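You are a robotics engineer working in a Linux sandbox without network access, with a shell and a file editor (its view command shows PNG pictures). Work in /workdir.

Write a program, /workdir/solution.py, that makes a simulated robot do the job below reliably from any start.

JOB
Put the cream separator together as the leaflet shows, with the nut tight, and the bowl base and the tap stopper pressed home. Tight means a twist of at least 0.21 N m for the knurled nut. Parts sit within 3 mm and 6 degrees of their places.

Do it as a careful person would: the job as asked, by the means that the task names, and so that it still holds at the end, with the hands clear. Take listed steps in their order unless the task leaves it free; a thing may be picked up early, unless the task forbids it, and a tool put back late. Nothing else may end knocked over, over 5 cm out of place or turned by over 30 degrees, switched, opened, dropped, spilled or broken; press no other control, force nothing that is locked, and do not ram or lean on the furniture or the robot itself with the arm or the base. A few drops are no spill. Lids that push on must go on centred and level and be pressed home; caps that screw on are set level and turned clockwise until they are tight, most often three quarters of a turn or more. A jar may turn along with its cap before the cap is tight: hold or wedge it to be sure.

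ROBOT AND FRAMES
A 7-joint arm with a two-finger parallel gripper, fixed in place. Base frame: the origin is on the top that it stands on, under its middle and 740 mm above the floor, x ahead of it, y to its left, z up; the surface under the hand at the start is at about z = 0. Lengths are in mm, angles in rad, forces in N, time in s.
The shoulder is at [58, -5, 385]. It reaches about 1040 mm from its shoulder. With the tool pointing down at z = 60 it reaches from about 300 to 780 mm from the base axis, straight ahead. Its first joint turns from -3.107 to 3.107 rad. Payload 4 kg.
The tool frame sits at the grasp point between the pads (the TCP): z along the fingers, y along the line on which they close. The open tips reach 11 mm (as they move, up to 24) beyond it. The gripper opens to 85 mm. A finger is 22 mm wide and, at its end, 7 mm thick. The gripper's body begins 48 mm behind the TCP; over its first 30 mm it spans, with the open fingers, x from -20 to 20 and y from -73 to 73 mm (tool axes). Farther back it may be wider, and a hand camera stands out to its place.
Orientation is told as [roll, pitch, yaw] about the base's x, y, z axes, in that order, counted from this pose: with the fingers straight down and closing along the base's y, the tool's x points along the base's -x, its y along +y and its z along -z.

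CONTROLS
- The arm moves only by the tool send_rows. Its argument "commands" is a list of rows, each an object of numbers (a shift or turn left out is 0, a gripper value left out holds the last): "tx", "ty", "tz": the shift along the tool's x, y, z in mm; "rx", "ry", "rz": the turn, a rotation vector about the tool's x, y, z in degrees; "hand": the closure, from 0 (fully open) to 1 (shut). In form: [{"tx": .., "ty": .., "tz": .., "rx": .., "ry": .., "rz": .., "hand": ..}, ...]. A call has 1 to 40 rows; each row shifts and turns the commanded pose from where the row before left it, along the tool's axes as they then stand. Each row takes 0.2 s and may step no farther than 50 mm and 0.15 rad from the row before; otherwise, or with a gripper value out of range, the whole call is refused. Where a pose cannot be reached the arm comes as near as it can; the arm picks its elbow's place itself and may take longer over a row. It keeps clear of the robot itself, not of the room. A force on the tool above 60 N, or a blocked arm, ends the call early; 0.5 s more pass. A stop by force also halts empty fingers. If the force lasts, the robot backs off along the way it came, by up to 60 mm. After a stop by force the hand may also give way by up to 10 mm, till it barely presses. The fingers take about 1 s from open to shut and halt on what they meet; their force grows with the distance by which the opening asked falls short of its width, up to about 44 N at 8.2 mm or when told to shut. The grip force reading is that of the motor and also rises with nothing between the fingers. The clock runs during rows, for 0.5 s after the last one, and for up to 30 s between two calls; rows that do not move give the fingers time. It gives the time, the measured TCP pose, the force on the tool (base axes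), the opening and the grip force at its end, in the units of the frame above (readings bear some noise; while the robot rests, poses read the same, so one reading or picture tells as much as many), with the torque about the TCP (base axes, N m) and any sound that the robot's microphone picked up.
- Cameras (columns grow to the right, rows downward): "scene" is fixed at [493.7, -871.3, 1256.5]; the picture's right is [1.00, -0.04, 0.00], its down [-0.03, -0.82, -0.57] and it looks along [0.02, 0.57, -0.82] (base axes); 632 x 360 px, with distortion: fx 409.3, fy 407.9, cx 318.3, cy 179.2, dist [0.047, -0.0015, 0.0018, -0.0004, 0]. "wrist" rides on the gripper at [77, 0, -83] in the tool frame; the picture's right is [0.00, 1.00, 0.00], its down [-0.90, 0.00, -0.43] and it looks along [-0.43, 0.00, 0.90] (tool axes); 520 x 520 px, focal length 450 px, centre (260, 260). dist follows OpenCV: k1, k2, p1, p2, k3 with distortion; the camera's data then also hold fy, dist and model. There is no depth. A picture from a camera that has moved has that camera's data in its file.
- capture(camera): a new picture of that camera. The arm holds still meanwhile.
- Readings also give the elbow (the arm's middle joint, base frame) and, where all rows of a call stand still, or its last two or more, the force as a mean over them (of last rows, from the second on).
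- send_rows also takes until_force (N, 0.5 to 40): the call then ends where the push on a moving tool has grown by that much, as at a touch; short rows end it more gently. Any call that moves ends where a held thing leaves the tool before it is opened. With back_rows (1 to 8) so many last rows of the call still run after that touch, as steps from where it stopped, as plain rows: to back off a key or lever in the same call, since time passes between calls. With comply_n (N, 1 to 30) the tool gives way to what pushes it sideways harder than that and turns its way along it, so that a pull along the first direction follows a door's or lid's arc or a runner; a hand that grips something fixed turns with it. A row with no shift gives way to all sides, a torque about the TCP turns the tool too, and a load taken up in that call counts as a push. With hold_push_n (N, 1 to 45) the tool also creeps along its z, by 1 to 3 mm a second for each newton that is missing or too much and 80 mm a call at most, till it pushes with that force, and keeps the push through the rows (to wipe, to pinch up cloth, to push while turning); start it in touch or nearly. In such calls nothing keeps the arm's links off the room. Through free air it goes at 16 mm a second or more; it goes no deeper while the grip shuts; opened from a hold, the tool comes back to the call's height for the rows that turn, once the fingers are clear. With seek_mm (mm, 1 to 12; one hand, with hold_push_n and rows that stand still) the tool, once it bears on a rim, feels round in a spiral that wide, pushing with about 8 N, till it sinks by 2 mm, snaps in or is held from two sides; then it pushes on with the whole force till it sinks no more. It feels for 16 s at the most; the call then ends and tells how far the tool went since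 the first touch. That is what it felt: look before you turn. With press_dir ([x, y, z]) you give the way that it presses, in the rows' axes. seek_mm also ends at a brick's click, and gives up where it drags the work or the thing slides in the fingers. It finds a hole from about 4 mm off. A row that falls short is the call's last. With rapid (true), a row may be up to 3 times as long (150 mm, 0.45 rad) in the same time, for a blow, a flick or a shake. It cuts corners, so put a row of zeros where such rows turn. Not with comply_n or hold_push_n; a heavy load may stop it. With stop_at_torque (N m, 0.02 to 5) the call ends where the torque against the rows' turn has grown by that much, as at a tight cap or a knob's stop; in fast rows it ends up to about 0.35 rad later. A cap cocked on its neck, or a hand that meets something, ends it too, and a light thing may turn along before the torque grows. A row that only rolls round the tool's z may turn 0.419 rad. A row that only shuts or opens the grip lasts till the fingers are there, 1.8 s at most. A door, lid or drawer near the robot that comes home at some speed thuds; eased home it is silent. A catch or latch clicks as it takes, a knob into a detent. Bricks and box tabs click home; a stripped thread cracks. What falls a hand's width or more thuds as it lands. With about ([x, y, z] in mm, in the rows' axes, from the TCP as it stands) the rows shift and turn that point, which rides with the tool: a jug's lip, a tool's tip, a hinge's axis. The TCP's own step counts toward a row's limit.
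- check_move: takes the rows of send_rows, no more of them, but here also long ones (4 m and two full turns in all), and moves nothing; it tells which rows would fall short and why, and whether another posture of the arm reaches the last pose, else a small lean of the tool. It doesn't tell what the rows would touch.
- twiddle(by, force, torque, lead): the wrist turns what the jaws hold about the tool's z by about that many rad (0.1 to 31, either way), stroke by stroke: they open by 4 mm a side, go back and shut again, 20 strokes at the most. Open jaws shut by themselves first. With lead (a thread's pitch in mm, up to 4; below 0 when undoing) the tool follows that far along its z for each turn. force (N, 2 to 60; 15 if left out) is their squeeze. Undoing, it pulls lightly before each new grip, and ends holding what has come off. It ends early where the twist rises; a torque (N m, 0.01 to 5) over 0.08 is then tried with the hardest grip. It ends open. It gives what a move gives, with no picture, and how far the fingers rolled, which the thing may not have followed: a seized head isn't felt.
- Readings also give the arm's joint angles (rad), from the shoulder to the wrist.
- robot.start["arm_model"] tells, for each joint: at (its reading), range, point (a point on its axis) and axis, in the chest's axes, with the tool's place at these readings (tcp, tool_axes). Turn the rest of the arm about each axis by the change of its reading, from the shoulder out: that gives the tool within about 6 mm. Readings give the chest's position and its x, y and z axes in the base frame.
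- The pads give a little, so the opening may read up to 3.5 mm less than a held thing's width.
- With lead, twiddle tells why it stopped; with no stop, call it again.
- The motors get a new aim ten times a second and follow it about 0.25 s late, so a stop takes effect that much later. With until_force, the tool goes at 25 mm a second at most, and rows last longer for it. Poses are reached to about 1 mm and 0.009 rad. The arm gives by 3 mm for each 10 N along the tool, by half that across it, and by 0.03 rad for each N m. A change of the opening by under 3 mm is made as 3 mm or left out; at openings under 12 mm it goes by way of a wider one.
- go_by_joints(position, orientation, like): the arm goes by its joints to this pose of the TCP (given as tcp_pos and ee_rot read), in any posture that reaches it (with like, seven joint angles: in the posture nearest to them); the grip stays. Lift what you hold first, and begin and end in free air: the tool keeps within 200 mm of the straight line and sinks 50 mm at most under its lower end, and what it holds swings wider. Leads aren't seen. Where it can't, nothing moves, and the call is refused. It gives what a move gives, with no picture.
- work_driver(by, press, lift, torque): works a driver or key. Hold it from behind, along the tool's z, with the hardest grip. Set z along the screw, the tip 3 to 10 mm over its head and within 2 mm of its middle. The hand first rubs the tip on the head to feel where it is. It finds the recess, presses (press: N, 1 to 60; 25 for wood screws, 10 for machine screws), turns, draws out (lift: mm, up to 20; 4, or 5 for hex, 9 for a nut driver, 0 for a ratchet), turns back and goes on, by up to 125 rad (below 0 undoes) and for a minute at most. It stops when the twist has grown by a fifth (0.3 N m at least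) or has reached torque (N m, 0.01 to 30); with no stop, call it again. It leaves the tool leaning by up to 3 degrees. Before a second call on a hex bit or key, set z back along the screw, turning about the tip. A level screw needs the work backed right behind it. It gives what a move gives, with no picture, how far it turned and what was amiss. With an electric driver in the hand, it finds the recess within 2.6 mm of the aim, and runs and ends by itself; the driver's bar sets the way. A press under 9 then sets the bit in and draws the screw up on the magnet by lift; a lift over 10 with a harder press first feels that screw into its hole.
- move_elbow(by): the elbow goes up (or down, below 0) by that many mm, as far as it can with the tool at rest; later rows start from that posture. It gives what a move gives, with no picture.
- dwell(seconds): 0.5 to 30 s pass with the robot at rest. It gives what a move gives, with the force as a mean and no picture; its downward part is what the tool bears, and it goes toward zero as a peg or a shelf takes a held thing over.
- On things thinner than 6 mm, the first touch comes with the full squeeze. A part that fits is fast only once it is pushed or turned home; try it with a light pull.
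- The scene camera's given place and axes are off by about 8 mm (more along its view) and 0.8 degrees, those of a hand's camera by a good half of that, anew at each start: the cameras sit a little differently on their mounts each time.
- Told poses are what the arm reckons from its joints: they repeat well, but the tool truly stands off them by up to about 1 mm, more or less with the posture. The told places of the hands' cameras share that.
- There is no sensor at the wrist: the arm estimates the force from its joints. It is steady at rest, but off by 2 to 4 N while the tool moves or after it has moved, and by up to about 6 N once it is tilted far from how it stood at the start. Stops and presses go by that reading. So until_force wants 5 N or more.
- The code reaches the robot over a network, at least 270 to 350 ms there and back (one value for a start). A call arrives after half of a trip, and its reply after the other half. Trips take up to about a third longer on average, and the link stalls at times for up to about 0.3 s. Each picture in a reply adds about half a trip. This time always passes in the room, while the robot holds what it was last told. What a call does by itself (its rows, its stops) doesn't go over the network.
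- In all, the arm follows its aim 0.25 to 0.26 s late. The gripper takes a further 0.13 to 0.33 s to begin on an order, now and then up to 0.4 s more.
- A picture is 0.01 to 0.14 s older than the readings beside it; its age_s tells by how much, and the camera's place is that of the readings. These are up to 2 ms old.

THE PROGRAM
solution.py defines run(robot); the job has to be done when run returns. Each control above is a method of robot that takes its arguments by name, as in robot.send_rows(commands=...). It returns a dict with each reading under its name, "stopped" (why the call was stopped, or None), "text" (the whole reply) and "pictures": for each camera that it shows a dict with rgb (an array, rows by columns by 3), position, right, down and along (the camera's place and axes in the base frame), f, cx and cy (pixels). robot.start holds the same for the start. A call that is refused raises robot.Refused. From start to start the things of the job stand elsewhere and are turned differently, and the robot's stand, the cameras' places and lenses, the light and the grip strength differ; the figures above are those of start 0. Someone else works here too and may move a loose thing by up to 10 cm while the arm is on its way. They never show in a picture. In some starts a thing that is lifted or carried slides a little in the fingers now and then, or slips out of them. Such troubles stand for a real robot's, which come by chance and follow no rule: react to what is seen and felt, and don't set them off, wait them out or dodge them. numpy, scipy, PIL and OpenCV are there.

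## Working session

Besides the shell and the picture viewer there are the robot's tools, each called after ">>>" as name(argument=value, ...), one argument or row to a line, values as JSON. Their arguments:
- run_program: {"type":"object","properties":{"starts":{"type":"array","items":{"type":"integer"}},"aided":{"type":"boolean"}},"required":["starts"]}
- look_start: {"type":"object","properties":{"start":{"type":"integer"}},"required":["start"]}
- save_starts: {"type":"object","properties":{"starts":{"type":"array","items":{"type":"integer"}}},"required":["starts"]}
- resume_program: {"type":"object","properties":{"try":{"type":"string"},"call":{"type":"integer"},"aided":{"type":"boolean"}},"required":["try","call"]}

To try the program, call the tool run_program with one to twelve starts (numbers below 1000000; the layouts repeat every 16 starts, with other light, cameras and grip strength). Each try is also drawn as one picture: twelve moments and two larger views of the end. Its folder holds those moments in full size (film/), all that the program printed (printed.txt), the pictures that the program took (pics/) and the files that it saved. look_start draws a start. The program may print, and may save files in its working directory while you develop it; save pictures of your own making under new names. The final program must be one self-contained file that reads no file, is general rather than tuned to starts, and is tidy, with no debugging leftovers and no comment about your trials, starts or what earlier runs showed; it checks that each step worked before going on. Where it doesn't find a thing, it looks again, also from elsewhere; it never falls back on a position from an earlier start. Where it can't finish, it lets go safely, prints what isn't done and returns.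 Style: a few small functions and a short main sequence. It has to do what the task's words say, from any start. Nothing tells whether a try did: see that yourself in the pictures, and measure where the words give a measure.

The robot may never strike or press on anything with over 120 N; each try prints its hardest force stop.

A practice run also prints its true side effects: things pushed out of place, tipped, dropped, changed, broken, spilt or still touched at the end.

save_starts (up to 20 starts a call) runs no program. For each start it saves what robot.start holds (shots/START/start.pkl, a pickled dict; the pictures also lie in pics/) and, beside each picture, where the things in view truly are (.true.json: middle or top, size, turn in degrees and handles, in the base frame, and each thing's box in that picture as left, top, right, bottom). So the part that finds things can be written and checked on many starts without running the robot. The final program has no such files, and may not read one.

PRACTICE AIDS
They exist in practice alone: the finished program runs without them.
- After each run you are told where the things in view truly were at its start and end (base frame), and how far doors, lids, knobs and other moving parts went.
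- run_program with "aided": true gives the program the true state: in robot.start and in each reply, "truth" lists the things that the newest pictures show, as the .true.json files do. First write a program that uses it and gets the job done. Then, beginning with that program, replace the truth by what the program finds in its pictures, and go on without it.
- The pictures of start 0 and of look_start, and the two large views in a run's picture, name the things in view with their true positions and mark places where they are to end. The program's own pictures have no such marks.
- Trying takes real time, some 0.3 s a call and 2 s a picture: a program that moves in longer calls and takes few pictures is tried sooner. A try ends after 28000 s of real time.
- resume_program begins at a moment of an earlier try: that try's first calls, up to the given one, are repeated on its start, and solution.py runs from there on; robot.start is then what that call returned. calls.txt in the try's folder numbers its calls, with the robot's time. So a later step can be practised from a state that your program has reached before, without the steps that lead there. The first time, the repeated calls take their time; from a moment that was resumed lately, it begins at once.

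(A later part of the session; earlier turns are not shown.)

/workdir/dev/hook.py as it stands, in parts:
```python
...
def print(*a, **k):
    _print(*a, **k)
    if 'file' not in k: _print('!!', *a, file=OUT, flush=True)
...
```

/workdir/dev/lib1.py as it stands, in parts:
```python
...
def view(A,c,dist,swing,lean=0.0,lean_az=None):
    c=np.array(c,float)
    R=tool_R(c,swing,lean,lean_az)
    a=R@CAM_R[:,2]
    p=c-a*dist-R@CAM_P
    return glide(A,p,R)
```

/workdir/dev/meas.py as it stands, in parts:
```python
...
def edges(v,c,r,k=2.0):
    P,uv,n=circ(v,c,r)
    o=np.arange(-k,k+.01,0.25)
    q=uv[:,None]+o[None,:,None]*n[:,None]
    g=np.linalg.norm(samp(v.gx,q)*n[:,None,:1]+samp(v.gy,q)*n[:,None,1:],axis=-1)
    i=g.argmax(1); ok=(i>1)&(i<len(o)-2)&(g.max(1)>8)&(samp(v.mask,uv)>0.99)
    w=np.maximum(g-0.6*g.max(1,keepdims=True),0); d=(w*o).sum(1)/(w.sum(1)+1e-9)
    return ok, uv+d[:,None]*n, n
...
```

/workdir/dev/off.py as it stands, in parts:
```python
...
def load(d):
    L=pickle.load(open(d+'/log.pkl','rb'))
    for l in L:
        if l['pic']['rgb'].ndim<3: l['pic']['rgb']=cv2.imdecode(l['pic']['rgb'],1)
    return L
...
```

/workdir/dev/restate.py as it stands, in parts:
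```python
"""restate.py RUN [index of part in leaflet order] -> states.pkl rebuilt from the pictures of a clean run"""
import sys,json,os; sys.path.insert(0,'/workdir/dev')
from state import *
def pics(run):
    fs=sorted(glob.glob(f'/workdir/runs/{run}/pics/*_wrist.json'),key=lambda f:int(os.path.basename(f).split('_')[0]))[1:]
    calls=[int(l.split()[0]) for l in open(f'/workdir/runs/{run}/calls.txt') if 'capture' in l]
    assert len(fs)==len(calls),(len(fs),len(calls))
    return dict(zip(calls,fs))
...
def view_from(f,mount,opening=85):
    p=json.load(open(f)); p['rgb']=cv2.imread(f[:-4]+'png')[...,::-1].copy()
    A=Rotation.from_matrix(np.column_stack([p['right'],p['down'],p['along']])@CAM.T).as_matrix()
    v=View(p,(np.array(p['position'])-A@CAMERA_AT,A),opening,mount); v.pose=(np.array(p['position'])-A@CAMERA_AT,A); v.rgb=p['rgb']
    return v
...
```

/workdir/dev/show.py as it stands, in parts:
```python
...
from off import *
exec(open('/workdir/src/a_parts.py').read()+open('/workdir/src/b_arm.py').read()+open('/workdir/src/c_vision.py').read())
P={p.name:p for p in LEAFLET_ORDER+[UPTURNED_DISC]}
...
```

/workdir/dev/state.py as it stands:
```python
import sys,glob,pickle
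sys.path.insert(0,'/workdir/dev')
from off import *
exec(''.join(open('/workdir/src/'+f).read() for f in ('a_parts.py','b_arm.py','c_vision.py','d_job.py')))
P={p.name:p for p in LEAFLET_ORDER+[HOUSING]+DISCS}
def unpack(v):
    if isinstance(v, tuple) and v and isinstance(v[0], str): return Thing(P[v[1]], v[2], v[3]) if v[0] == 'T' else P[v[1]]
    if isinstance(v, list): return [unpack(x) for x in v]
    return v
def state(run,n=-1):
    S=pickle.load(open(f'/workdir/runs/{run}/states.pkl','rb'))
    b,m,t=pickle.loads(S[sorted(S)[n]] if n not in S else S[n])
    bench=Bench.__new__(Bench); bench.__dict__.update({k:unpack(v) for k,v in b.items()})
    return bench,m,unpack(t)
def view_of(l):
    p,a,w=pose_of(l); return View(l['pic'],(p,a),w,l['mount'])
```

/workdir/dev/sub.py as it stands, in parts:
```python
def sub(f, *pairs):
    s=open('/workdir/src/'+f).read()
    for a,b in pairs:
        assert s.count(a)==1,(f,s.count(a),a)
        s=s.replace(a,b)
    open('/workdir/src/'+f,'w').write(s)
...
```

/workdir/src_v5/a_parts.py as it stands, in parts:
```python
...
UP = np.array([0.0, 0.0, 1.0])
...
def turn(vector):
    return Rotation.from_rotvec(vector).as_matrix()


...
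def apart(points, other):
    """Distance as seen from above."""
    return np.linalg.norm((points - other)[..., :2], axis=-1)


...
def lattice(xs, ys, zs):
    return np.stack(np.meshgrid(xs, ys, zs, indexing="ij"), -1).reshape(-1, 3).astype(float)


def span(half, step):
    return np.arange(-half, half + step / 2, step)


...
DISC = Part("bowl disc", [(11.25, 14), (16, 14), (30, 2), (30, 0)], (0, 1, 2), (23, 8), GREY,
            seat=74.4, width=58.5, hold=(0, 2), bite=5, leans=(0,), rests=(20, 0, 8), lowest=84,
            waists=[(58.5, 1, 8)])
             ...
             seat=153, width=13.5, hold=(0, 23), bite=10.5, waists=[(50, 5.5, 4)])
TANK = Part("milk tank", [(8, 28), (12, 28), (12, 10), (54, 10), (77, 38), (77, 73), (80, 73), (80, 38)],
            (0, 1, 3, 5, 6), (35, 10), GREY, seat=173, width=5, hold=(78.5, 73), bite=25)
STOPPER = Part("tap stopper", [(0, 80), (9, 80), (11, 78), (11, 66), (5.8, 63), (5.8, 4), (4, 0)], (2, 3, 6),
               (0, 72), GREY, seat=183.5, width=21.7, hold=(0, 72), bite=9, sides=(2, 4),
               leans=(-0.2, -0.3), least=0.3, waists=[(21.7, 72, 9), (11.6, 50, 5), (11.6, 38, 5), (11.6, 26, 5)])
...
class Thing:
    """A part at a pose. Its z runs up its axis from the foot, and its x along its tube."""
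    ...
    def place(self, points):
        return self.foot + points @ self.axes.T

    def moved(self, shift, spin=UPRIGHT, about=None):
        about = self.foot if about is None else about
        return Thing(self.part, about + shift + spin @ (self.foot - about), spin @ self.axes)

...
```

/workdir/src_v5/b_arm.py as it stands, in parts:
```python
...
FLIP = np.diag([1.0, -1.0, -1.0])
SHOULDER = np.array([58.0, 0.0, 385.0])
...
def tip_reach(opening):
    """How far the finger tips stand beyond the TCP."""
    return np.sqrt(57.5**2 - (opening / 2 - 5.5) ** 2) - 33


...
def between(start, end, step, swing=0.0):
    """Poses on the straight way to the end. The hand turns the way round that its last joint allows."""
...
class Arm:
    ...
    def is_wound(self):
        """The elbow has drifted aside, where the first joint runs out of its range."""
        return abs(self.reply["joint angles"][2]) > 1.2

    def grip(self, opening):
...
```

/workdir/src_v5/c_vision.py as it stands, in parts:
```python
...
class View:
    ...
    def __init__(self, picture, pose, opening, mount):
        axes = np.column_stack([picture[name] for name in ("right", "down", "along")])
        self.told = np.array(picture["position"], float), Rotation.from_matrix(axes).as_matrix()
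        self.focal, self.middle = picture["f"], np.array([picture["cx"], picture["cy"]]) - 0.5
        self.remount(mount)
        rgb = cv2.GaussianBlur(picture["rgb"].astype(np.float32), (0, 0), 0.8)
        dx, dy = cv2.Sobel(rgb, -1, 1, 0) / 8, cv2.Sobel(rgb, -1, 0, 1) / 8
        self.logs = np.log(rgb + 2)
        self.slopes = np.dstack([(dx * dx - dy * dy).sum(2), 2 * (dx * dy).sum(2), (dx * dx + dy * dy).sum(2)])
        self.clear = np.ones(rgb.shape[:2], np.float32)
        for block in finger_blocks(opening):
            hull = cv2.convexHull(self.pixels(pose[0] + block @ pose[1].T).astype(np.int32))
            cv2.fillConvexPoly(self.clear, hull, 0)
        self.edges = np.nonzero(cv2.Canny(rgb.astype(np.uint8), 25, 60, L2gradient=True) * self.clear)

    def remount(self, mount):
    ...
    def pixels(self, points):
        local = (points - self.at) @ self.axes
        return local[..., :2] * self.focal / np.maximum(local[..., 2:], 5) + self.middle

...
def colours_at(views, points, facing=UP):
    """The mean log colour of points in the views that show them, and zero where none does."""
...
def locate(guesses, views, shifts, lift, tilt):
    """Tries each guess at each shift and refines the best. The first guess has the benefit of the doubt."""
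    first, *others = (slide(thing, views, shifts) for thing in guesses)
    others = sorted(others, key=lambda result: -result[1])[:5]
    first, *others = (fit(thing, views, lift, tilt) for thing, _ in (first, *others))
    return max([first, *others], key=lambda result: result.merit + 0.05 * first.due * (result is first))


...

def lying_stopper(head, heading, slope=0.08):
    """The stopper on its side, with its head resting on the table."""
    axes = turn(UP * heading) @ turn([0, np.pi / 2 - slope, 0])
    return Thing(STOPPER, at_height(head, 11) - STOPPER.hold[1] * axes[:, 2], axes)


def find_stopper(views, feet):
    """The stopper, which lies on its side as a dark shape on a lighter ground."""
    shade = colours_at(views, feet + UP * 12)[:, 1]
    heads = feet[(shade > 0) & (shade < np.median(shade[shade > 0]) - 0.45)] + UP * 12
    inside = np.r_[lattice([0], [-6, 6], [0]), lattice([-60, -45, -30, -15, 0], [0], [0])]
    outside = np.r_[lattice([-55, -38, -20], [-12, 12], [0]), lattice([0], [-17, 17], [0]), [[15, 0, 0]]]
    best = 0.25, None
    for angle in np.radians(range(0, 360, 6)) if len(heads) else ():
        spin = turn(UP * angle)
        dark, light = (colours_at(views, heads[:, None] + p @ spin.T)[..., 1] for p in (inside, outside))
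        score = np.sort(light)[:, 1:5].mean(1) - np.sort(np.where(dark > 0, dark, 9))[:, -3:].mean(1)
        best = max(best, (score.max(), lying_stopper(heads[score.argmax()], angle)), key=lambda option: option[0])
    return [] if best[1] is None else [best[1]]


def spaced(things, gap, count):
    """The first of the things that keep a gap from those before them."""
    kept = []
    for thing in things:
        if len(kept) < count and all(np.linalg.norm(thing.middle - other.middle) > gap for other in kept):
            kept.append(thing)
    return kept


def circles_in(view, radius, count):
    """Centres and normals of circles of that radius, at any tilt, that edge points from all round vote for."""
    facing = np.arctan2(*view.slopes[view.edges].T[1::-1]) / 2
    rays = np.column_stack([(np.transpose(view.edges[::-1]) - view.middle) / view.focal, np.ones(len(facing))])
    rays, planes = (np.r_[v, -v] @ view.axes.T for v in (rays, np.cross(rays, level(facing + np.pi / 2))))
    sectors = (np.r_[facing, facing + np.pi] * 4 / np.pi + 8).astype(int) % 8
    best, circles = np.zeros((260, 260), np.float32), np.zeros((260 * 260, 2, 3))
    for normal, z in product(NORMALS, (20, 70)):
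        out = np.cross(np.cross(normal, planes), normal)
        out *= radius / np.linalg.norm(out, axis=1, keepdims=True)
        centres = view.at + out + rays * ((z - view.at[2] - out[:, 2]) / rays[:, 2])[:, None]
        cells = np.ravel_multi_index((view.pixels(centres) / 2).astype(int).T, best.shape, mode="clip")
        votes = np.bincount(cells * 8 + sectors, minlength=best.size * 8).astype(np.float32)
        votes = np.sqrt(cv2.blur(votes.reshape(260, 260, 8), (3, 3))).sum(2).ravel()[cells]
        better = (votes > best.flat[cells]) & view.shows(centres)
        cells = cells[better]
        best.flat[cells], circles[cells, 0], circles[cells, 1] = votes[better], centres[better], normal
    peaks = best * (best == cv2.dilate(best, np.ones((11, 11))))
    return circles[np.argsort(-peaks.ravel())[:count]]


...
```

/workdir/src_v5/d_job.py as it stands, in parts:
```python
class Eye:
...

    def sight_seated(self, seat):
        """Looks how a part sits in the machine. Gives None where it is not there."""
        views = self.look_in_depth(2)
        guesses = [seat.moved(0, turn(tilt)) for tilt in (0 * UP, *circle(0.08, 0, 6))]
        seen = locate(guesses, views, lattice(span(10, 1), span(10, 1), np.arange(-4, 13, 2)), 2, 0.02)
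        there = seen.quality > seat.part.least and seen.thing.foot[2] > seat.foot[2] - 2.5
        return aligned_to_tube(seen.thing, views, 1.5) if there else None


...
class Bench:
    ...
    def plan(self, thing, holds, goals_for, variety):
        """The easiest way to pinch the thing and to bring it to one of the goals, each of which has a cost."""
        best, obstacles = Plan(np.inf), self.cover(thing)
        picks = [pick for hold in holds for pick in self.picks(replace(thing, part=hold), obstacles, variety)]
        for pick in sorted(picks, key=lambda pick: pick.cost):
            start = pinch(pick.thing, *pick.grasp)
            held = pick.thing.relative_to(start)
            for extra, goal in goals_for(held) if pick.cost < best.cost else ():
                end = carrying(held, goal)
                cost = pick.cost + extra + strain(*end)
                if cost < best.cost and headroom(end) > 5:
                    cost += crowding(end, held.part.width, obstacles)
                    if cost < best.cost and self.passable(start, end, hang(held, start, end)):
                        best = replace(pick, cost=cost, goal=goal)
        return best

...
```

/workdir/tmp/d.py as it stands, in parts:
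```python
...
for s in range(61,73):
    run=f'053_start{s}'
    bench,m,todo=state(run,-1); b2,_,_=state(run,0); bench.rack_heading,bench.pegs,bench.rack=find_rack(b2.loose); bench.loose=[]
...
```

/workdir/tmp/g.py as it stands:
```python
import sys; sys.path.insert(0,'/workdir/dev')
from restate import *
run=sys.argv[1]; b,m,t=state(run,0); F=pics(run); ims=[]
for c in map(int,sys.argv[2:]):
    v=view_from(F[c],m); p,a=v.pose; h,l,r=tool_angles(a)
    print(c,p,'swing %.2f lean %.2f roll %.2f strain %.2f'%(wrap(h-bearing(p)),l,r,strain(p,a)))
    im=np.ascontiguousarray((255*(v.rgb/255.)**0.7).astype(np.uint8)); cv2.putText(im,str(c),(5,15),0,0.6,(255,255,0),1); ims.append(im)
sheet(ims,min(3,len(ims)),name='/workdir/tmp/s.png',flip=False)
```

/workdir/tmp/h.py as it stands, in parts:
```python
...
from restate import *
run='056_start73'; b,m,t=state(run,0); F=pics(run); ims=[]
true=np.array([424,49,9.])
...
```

View /workdir/tmp/s.png

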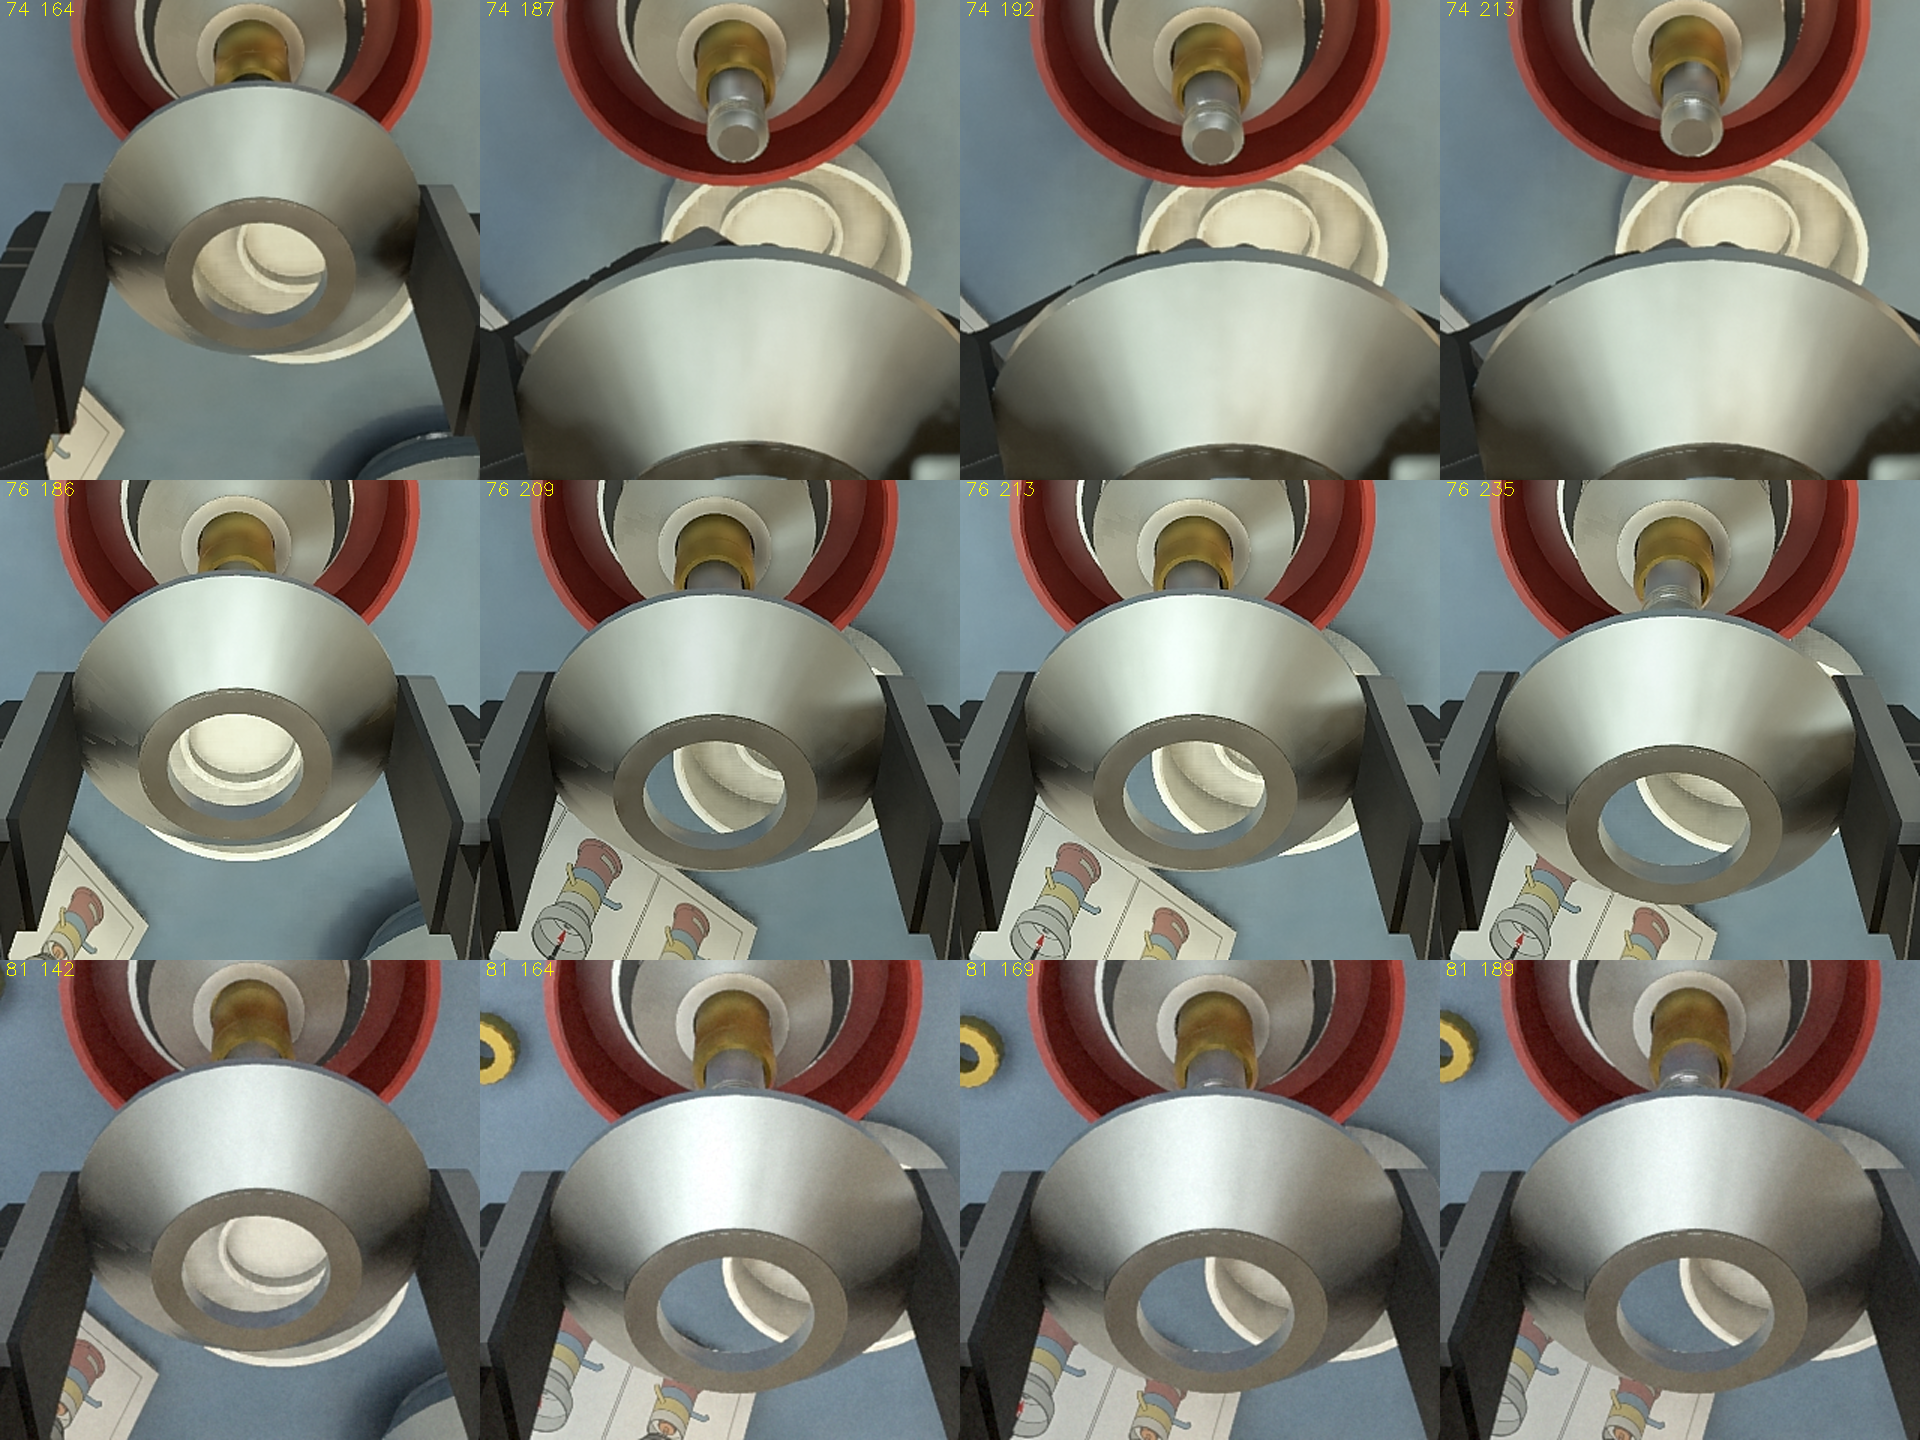

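```bash
cd /workdir; python3 tmp/g.py 056_start74 164 179 187 213 219 223 2>&1 | tail -7; ls runs/056_start74/film
```

```text
213 [509.24  44.65 192.31] swing 0.18 lean -0.00 roll -0.00 strain 0.00
219 [ 375.37 -254.73  139.82] swing 0.70 lean -0.00 roll 0.00 strain 0.05
Traceback (most recent call last):
  File "/workdir/tmp/g.py", line 5, in <module>
    v=view_from(F[c],m); p,a=v.pose; h,l,r=tool_angles(a)
                ~^^^
KeyError: 223
00_0s.png
01_45s.png
02_127s.png
03_186s.png
04_264s.png
05_409s.png
06_587s.png
07_943s.png
08_1107s.png
09_1297s.png
10_1596s.png
11_1825s.png
```

View /workdir/tmp/s.png

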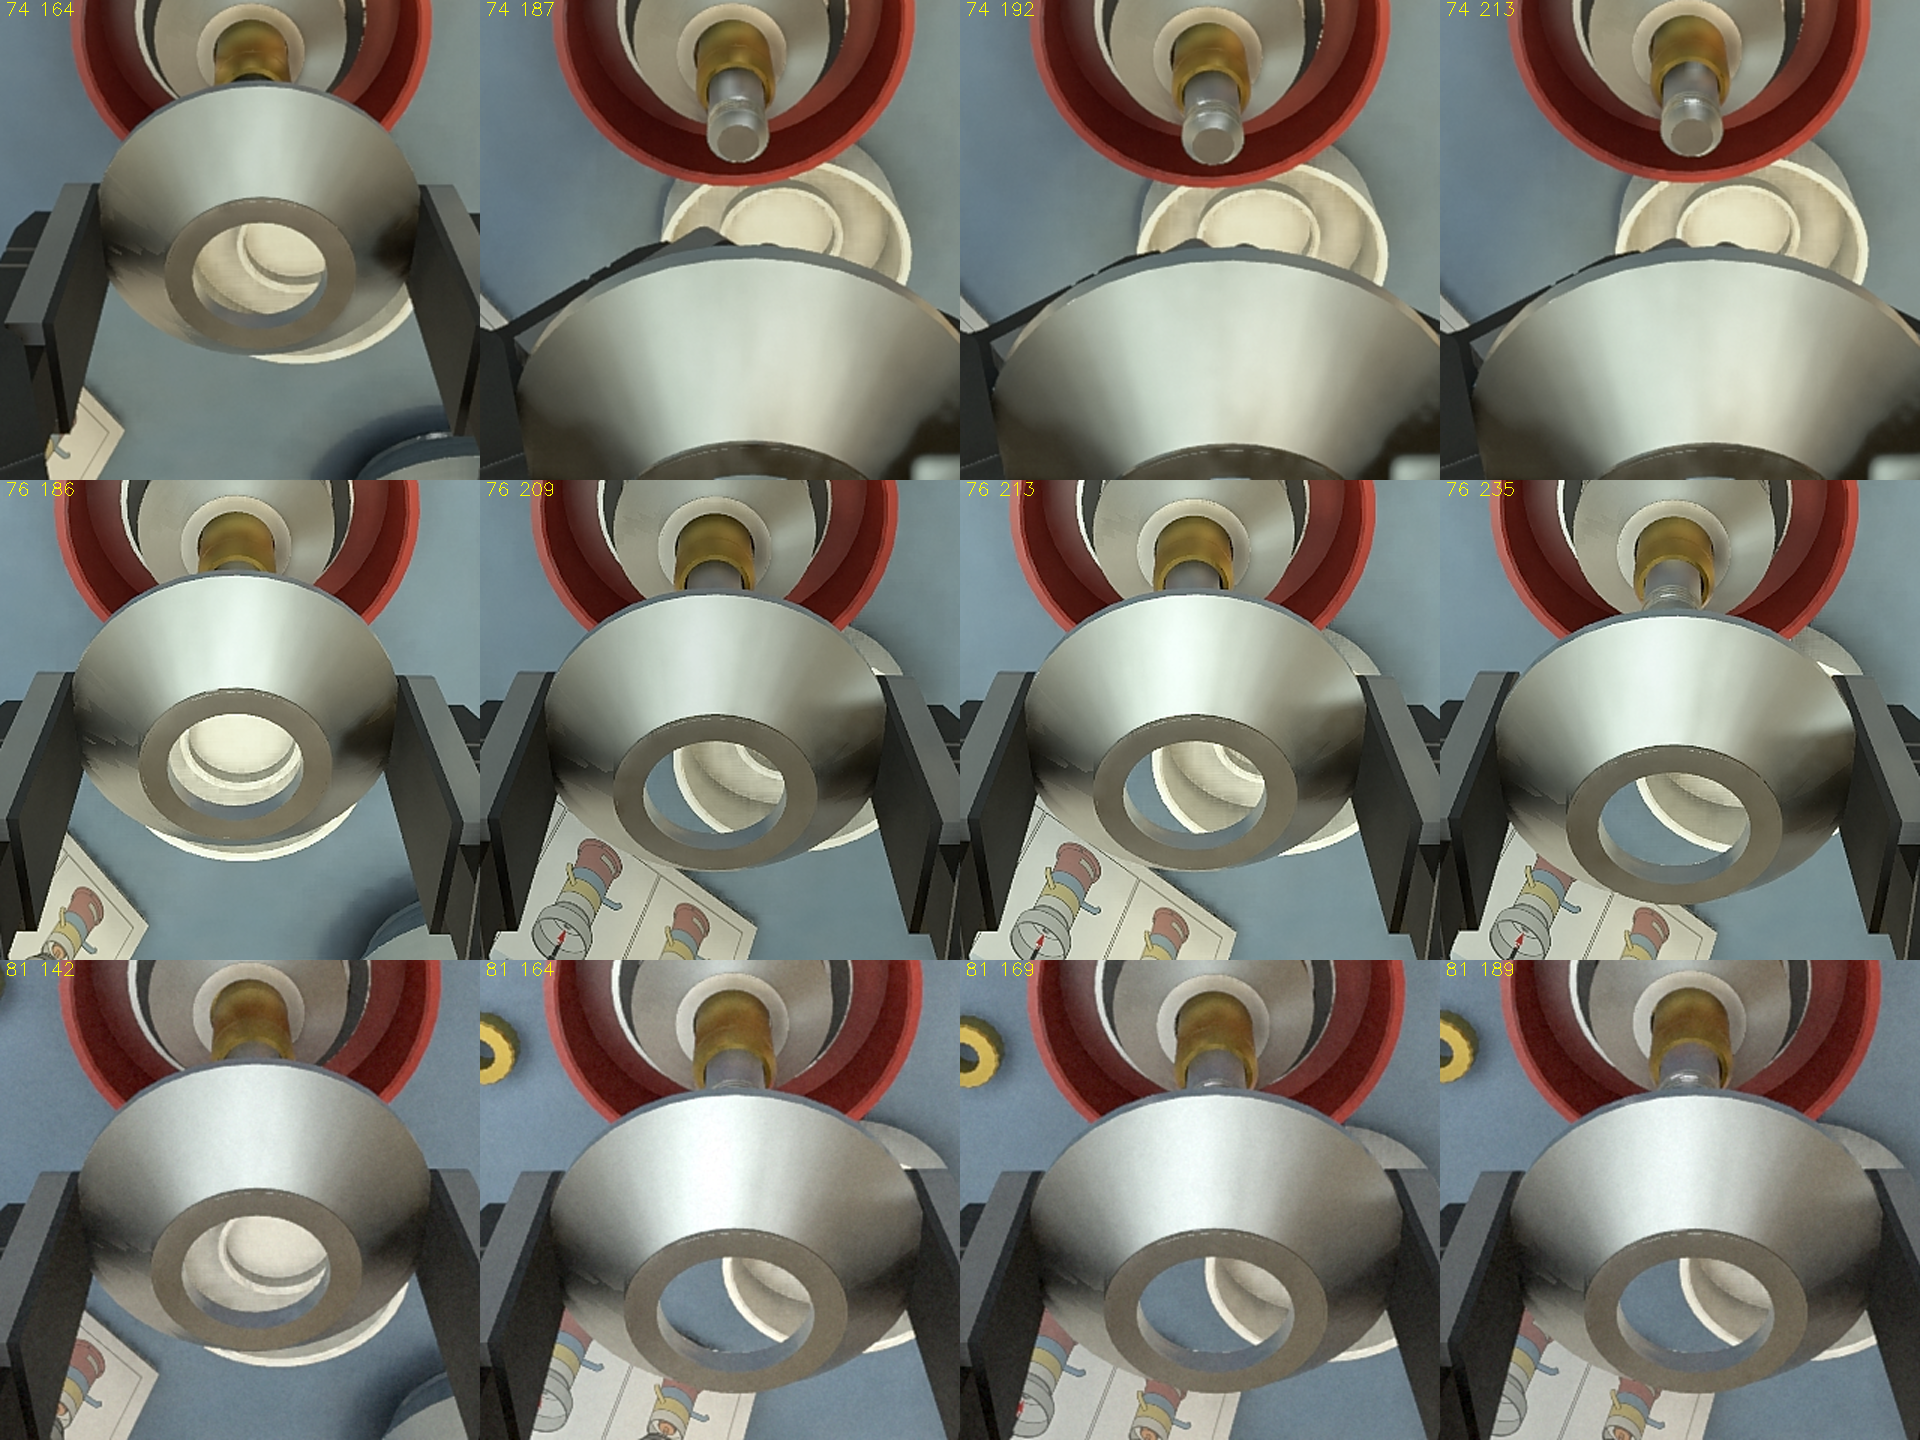

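```bash
cd /workdir; python3 tmp/g.py 056_start74 164 179 187 213 219 2>&1 | tail -7; python3 - <<'E'
import sys; sys.path.insert(0,'/workdir/dev')
from restate import *
for run,cs in (('056_start76',(163,186,209,213,235)),('056_start81',(120,142,164,169,189,244)),('056_start73',(187,209,236)),('056_start74',(164,187))):
    b,m,t=state(run,0); F=pics(run)
    for c in cs:
        v=view_from(F[c],m,58.5); p,a=v.pose
        g=Thing(DISC,p+a@[0,0,tip_reach(58.5)-3],a@FLIP)
        gs=[g.moved(0,turn(a[:,1]*x)) for x in span(.2,.1)]
        r=locate(gs,[v],lattice(span(8,1),[-1,0,1],np.arange(-45,13,1.5))@a.T,2,0.02)
        print(run[-2:],c,(r.thing.foot-g.foot)@a,'tilt %.1f q %.2f'%(np.degrees(r.thing.tilt),r.quality))
E
grep -h -A3 "== bowl disc" runs/053_start*/dev.txt | grep held | sed 's/.*d=\[\([^]]*\)\].*/\1/' | awk '{print $3}' | sort -n | awk '{printf "%s ",$1}'
```

```text
164 [511.78  45.85 192.01] swing 0.18 lean 0.01 roll 0.00 strain 0.00
179 [ 375.47 -254.36  139.85] swing 0.70 lean -0.00 roll 0.00 strain 0.05
187 [510.25  46.22 192.08] swing 0.18 lean -0.00 roll 0.00 strain 0.00
213 [509.24  44.65 192.31] swing 0.18 lean -0.00 roll -0.00 strain 0.00
219 [ 375.37 -254.73  139.82] swing 0.70 lean -0.00 roll 0.00 strain 0.05
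76 163 [-0.06 -0.08  1.01] tilt 1.0 q 0.83
76 186 [ 0.2  -0.11  1.43] tilt 0.9 q 0.83
76 209 [-0.01 -0.09 -4.72] tilt 0.7 q 0.78
76 213 [ 0.   -0.06 -4.73] tilt 0.3 q 0.80
76 235 [  0.01  -0.05 -11.44] tilt 0.2 q 0.82
81 120 [-0.12 -0.33 -0.65] tilt 0.6 q 0.78
81 142 [ 0.57 -0.36  0.73] tilt 0.7 q 0.77
81 164 [-1.26 -0.36 -5.77] tilt 1.7 q 0.75
81 169 [-0.81 -0.35 -6.15] tilt 0.2 q 0.78
81 189 [-1.23 -0.34 -5.82] tilt 0.4 q 0.77
81 244 [-1.41 -0.34  0.41] tilt 1.3 q 0.74
73 187 [-0.34 -0.11 -0.29] tilt 0.8 q 0.86
73 209 [-0.07 -0.12 -6.01] tilt 2.4 q 0.79
73 236 [-0.09 -0.13 -6.15] tilt 1.3 q 0.81
74 164 [0.76 0.11 0.03] tilt 0.7 q 0.82
74 187 [ -1.54   0.02 -42.87] tilt 5.7 q 0.65
-1.1 -1. -0.7 -0.3 -0.1 -0. -0. -0. -0. -0. -0. -0. -0. -0. -0. -0. -0. -0. -0. -0. -0. 0. 0. 0. 0. 0. 0. 0. 0. 0. 0. 0. 0. 0. 0. 0. 0. 0. 0. 0. 0. 0. 0. 0.1 0.1 0.1 0.1 0.1 0.1 0.1 0.1 0.1 0.1 0.1 0.1 0.1 0.1 0.1 0.1 0.1 0.1 0.1 0.2 0.2 0.2 0.2 0.2 0.3 0.3 0.3 0.3 0.4 0.4 0.4 0.4 0.4 0.5 0.5 0.6 0.7 0.9 2.6 2.9 6.3 
```

View /workdir/tmp/s.png

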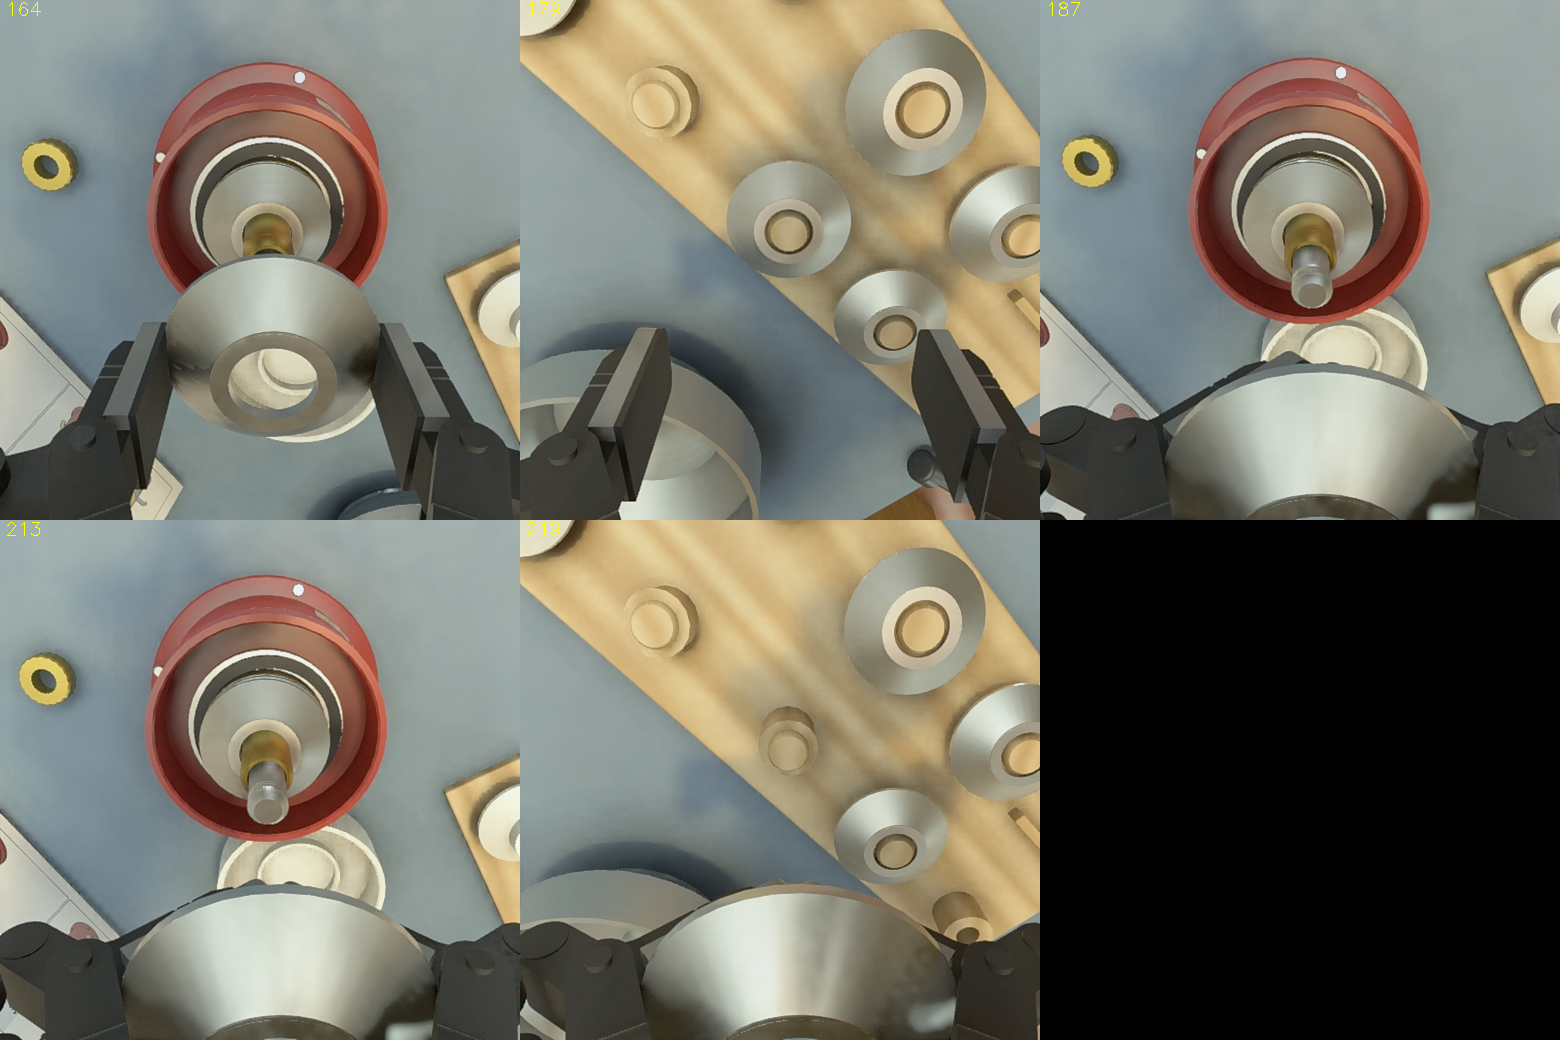

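```bash
cd /workdir; python3 - <<'E'
import sys; sys.path.insert(0,'dev')
from sub import *
sub('b_arm.py',
('''        """The elbow has drifted aside, where the first joint runs out of its range."""
        return abs(self.reply["joint angles"][2]) > 1.2
''','''        """The elbow has drifted aside or the wrist has flipped, so that joints may run out of their range."""
        joints = self.reply["joint angles"]
        return abs(joints[2]) > 1.2 or abs(joints[4]) > 1.6
'''))
sub('c_vision.py',
('''        rgb = cv2.GaussianBlur(picture["rgb"].astype(np.float32), (0, 0), 0.8)
''','''        self.rgb = rgb = cv2.GaussianBlur(picture["rgb"].astype(np.float32), (0, 0), 0.8)
'''),
('''            hull = cv2.convexHull(self.pixels(pose[0] + block @ pose[1].T).astype(np.int32))
            cv2.fillConvexPoly(self.clear, hull, 0)
        self.edges = np.nonzero(cv2.Canny(rgb.astype(np.uint8), 25, 60, L2gradient=True) * self.clear)
''','''            self.hide(pose[0] + block @ pose[1].T)

    def hide(self, points):
        """Leaves out what a solid with these corners covers."""
        cv2.fillConvexPoly(self.clear, cv2.convexHull(self.pixels(points).astype(np.int32)), 0)
'''),
('''    facing = np.arctan2(*view.slopes[view.edges].T[1::-1]) / 2
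    rays = np.column_stack([(np.transpose(view.edges[::-1]) - view.middle) / view.focal, np.ones(len(facing))])
''','''    edges = np.nonzero(cv2.Canny(view.rgb.astype(np.uint8), 25, 60, L2gradient=True) * view.clear)
    facing = np.arctan2(*view.slopes[edges].T[1::-1]) / 2
    rays = np.column_stack([(np.transpose(edges[::-1]) - view.middle) / view.focal, np.ones(len(facing))])
'''))
between('c_vision.py','def lying_stopper','def spaced','''def lying_stopper(ground, heading):
    """The stopper on its side, with its head resting on that point."""
    axes = turn(UP * heading) @ turn([0, np.pi / 2 - 0.08, 0])
    return Thing(STOPPER, ground + UP * 11 - STOPPER.hold[1] * axes[:, 2], axes)


def find_stopper(views, ground):
    """The stopper, which lies on its side as a dark shape on a lighter ground."""
    shade = colours_at(views, ground + UP * 12)[:, 1]
    spots = ground[(shade > 0) & (shade < np.median(shade[shade > 0]) - 0.45)]
    inside = np.r_[lattice([0], [-6, 6], [12]), lattice([-60, -45, -30, -15, 0], [0], [12])]
    outside = np.r_[lattice([-55, -38, -20], [-12, 12], [12]), lattice([0], [-17, 17], [12]), [[15, 0, 12]]]
    best = 0.25, None
    for angle in np.radians(range(0, 360, 6)) if len(spots) else ():
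        spin = turn(UP * angle)
        dark, light = (colours_at(views, spots[:, None] + p @ spin.T)[..., 1] for p in (inside, outside))
        score = np.sort(light)[:, 1:5].mean(1) - np.sort(np.where(dark > 0, dark, 9))[:, -3:].mean(1)
        best = max(best, (score.max(), lying_stopper(spots[score.argmax()], angle)), key=lambda option: option[0])
    return [] if best[1] is None else [best[1]]


''')
E
cat > tmp/k.py <<'E'
import sys; sys.path.insert(0,'/workdir/dev')
from restate import *
import inspect
src=open('/workdir/src/c_vision.py').read(); src=src[src.index('def find_stopper'):src.index('def spaced')].replace('best = 0.25','best = -9').replace('return [] if best[1] is None else [best[1]]','return best'); exec(src)
np.set_printoptions(precision=0,suppress=True)
def table(h):
    t = h.place(lattice(np.arange(-270, 320, 2.5), span(620, 2.5), [0])) * [1, 1, 0]
    return t[(apart(t, SHOULDER) > 160) & (apart(t, h.foot) > 75)][::2]
def rep(name,V,b,mask=True):
    if mask:
        for v in V:
            for s in [t.body for t in b.stack]+[b.leaflet]: v.hide(s[:,:3])
    T=table(b.housing); s,t=find_stopper(V,T); s2,t2=find_stopper(V,T[apart(T,t.middle)>90])
    print(name,'%.2f'%s,t.middle,'| next %.2f'%s2,t2 and t2.middle,flush=True)
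if sys.argv[1]=='0':
    run='056_start73'; b,m,t=state(run,0); F=pics(run)
    for cs in (range(694,709,2),range(731,746,2),range(768,783,2),range(805,820,2),range(842,857,2),range(879,894,2)):
        rep('73',[view_from(F[c],m) for c in cs],b)
    for s in (61,67,72):
        run=f'053_start{s}'; b,m,t=state(run,-1); L=load('/workdir/runs/'+run)
        idx=[i for i,l in enumerate(L) if l['name']=='look_down_on tap stopper']
        for k in range(0,min(len(idx),24),8): rep(s,[view_of(L[i]) for i in idx[k:k+8]],b)
else:
    for s in range(61,73):
        run=f'053_start{s}'; b,m,t=state(run,0); L=load('/workdir/runs/'+run)
        idx=[i for i,l in enumerate(L) if l['name']=='look_down_on bowl base' and l['mount'].any()][:8]
        V=[view_of(L[i]) for i in idx]; T=table(b.housing)
        for th in b.loose:
            if th.part is not STOPPER and th.part.radius>11: T=T[apart(T,th.foot)>th.part.radius+5]
        sc,t=find_stopper(V,T); s2,t2=find_stopper(V,T[apart(T,t.middle)>90]); print(s,'first %.2f'%sc,t.middle,'| next %.2f'%s2,t2 and t2.middle,end=' ')
        b,m,t=state(run,-1); tank=b.stack[-1]
        idx=[i for i,l in enumerate(L) if l.get('kind')=='sight_seated' and l['part']=='milk tank'][-2:]
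        G=lattice(span(60,2),span(60,2),[10]); sc,t=find_stopper([view_of(L[i]) for i in idx],tank.place(G[apart(G,0)<60])); print('| empty tank %.2f'%sc,flush=True)
E
python3 tmp/k.py 0 > tmp/k0.txt 2>&1 & python3 tmp/k.py 1; wait; cat tmp/k0.txt
```

```text
61 first 0.84 [ 209. -356.    8.] | next 0.47 [858. 485.   8.] | empty tank 0.17
62 first 0.57 [ 184. -378.    8.] | next 0.41 [391. 243.   8.] | empty tank 0.20
63 first 0.55 [ 159. -250.    8.] | next 0.44 [ 204. -173.    8.] | empty tank 0.18
64 first 0.68 [ 212. -287.    8.] | next 0.46 [963. 430.   8.] | empty tank 0.22
65 first 0.77 [ 124. -254.    8.] | next 0.48 [962. 430.   8.] | empty tank 0.26
66 first 0.80 [306. -88.   8.] | next 0.41 [455. 938.   8.] | empty tank 0.24
67 first 0.77 [ 207. -320.    8.] | next 0.57 [ 178. -179.    8.] | empty tank 0.14
68 first 0.57 [ 216. -361.    8.] | next 0.43 [961. 428.   8.] | empty tank 0.20
69 first 0.77 [ 521. -295.    8.] | next 0.47 [977. 445.   8.] | empty tank 0.24
70 first 0.46 [ 160. -318.    8.] | next 0.46 [ 175. -216.    8.] | empty tank 0.18
71 first 0.79 [ 266. -392.    8.] | next 0.48 [962. 429.   8.] | empty tank 0.20
72 first 0.71 [319. -82.   8.] | next 0.48 [963. 430.   8.] | empty tank 0.11
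73 0.53 [427.  44.   8.] | next 0.43 [915. 435.   8.]
73 0.49 [425.  45.   8.] | next 0.35 [862. 487.   8.]
73 0.51 [427.  44.   8.] | next 0.42 [915. 435.   8.]
73 0.40 [427.  44.   8.] | next 0.28 [976. 444.   8.]
73 0.51 [427.  44.   8.] | next 0.29 [1026.  336.    8.]
73 0.54 [427.  54.   8.] | next 0.40 [915. 435.   8.]
61 0.74 [ 209. -356.    8.] | next 0.45 [861. 485.   8.]
61 0.69 [ 209. -357.    8.] | next 0.26 [862. 479.   8.]
61 0.75 [ 217. -351.    8.] | next 0.47 [860. 487.   8.]
67 1.00 [ 427. -212.    8.] | next 0.48 [860. 486.   8.]
67 0.89 [ 424. -212.    8.] | next 0.36 [862. 488.   8.]
67 0.83 [ 424. -212.    8.] | next 0.45 [918. 433.   8.]
72 0.68 [393. -95.   8.] | next 0.48 [860. 486.   8.]
```

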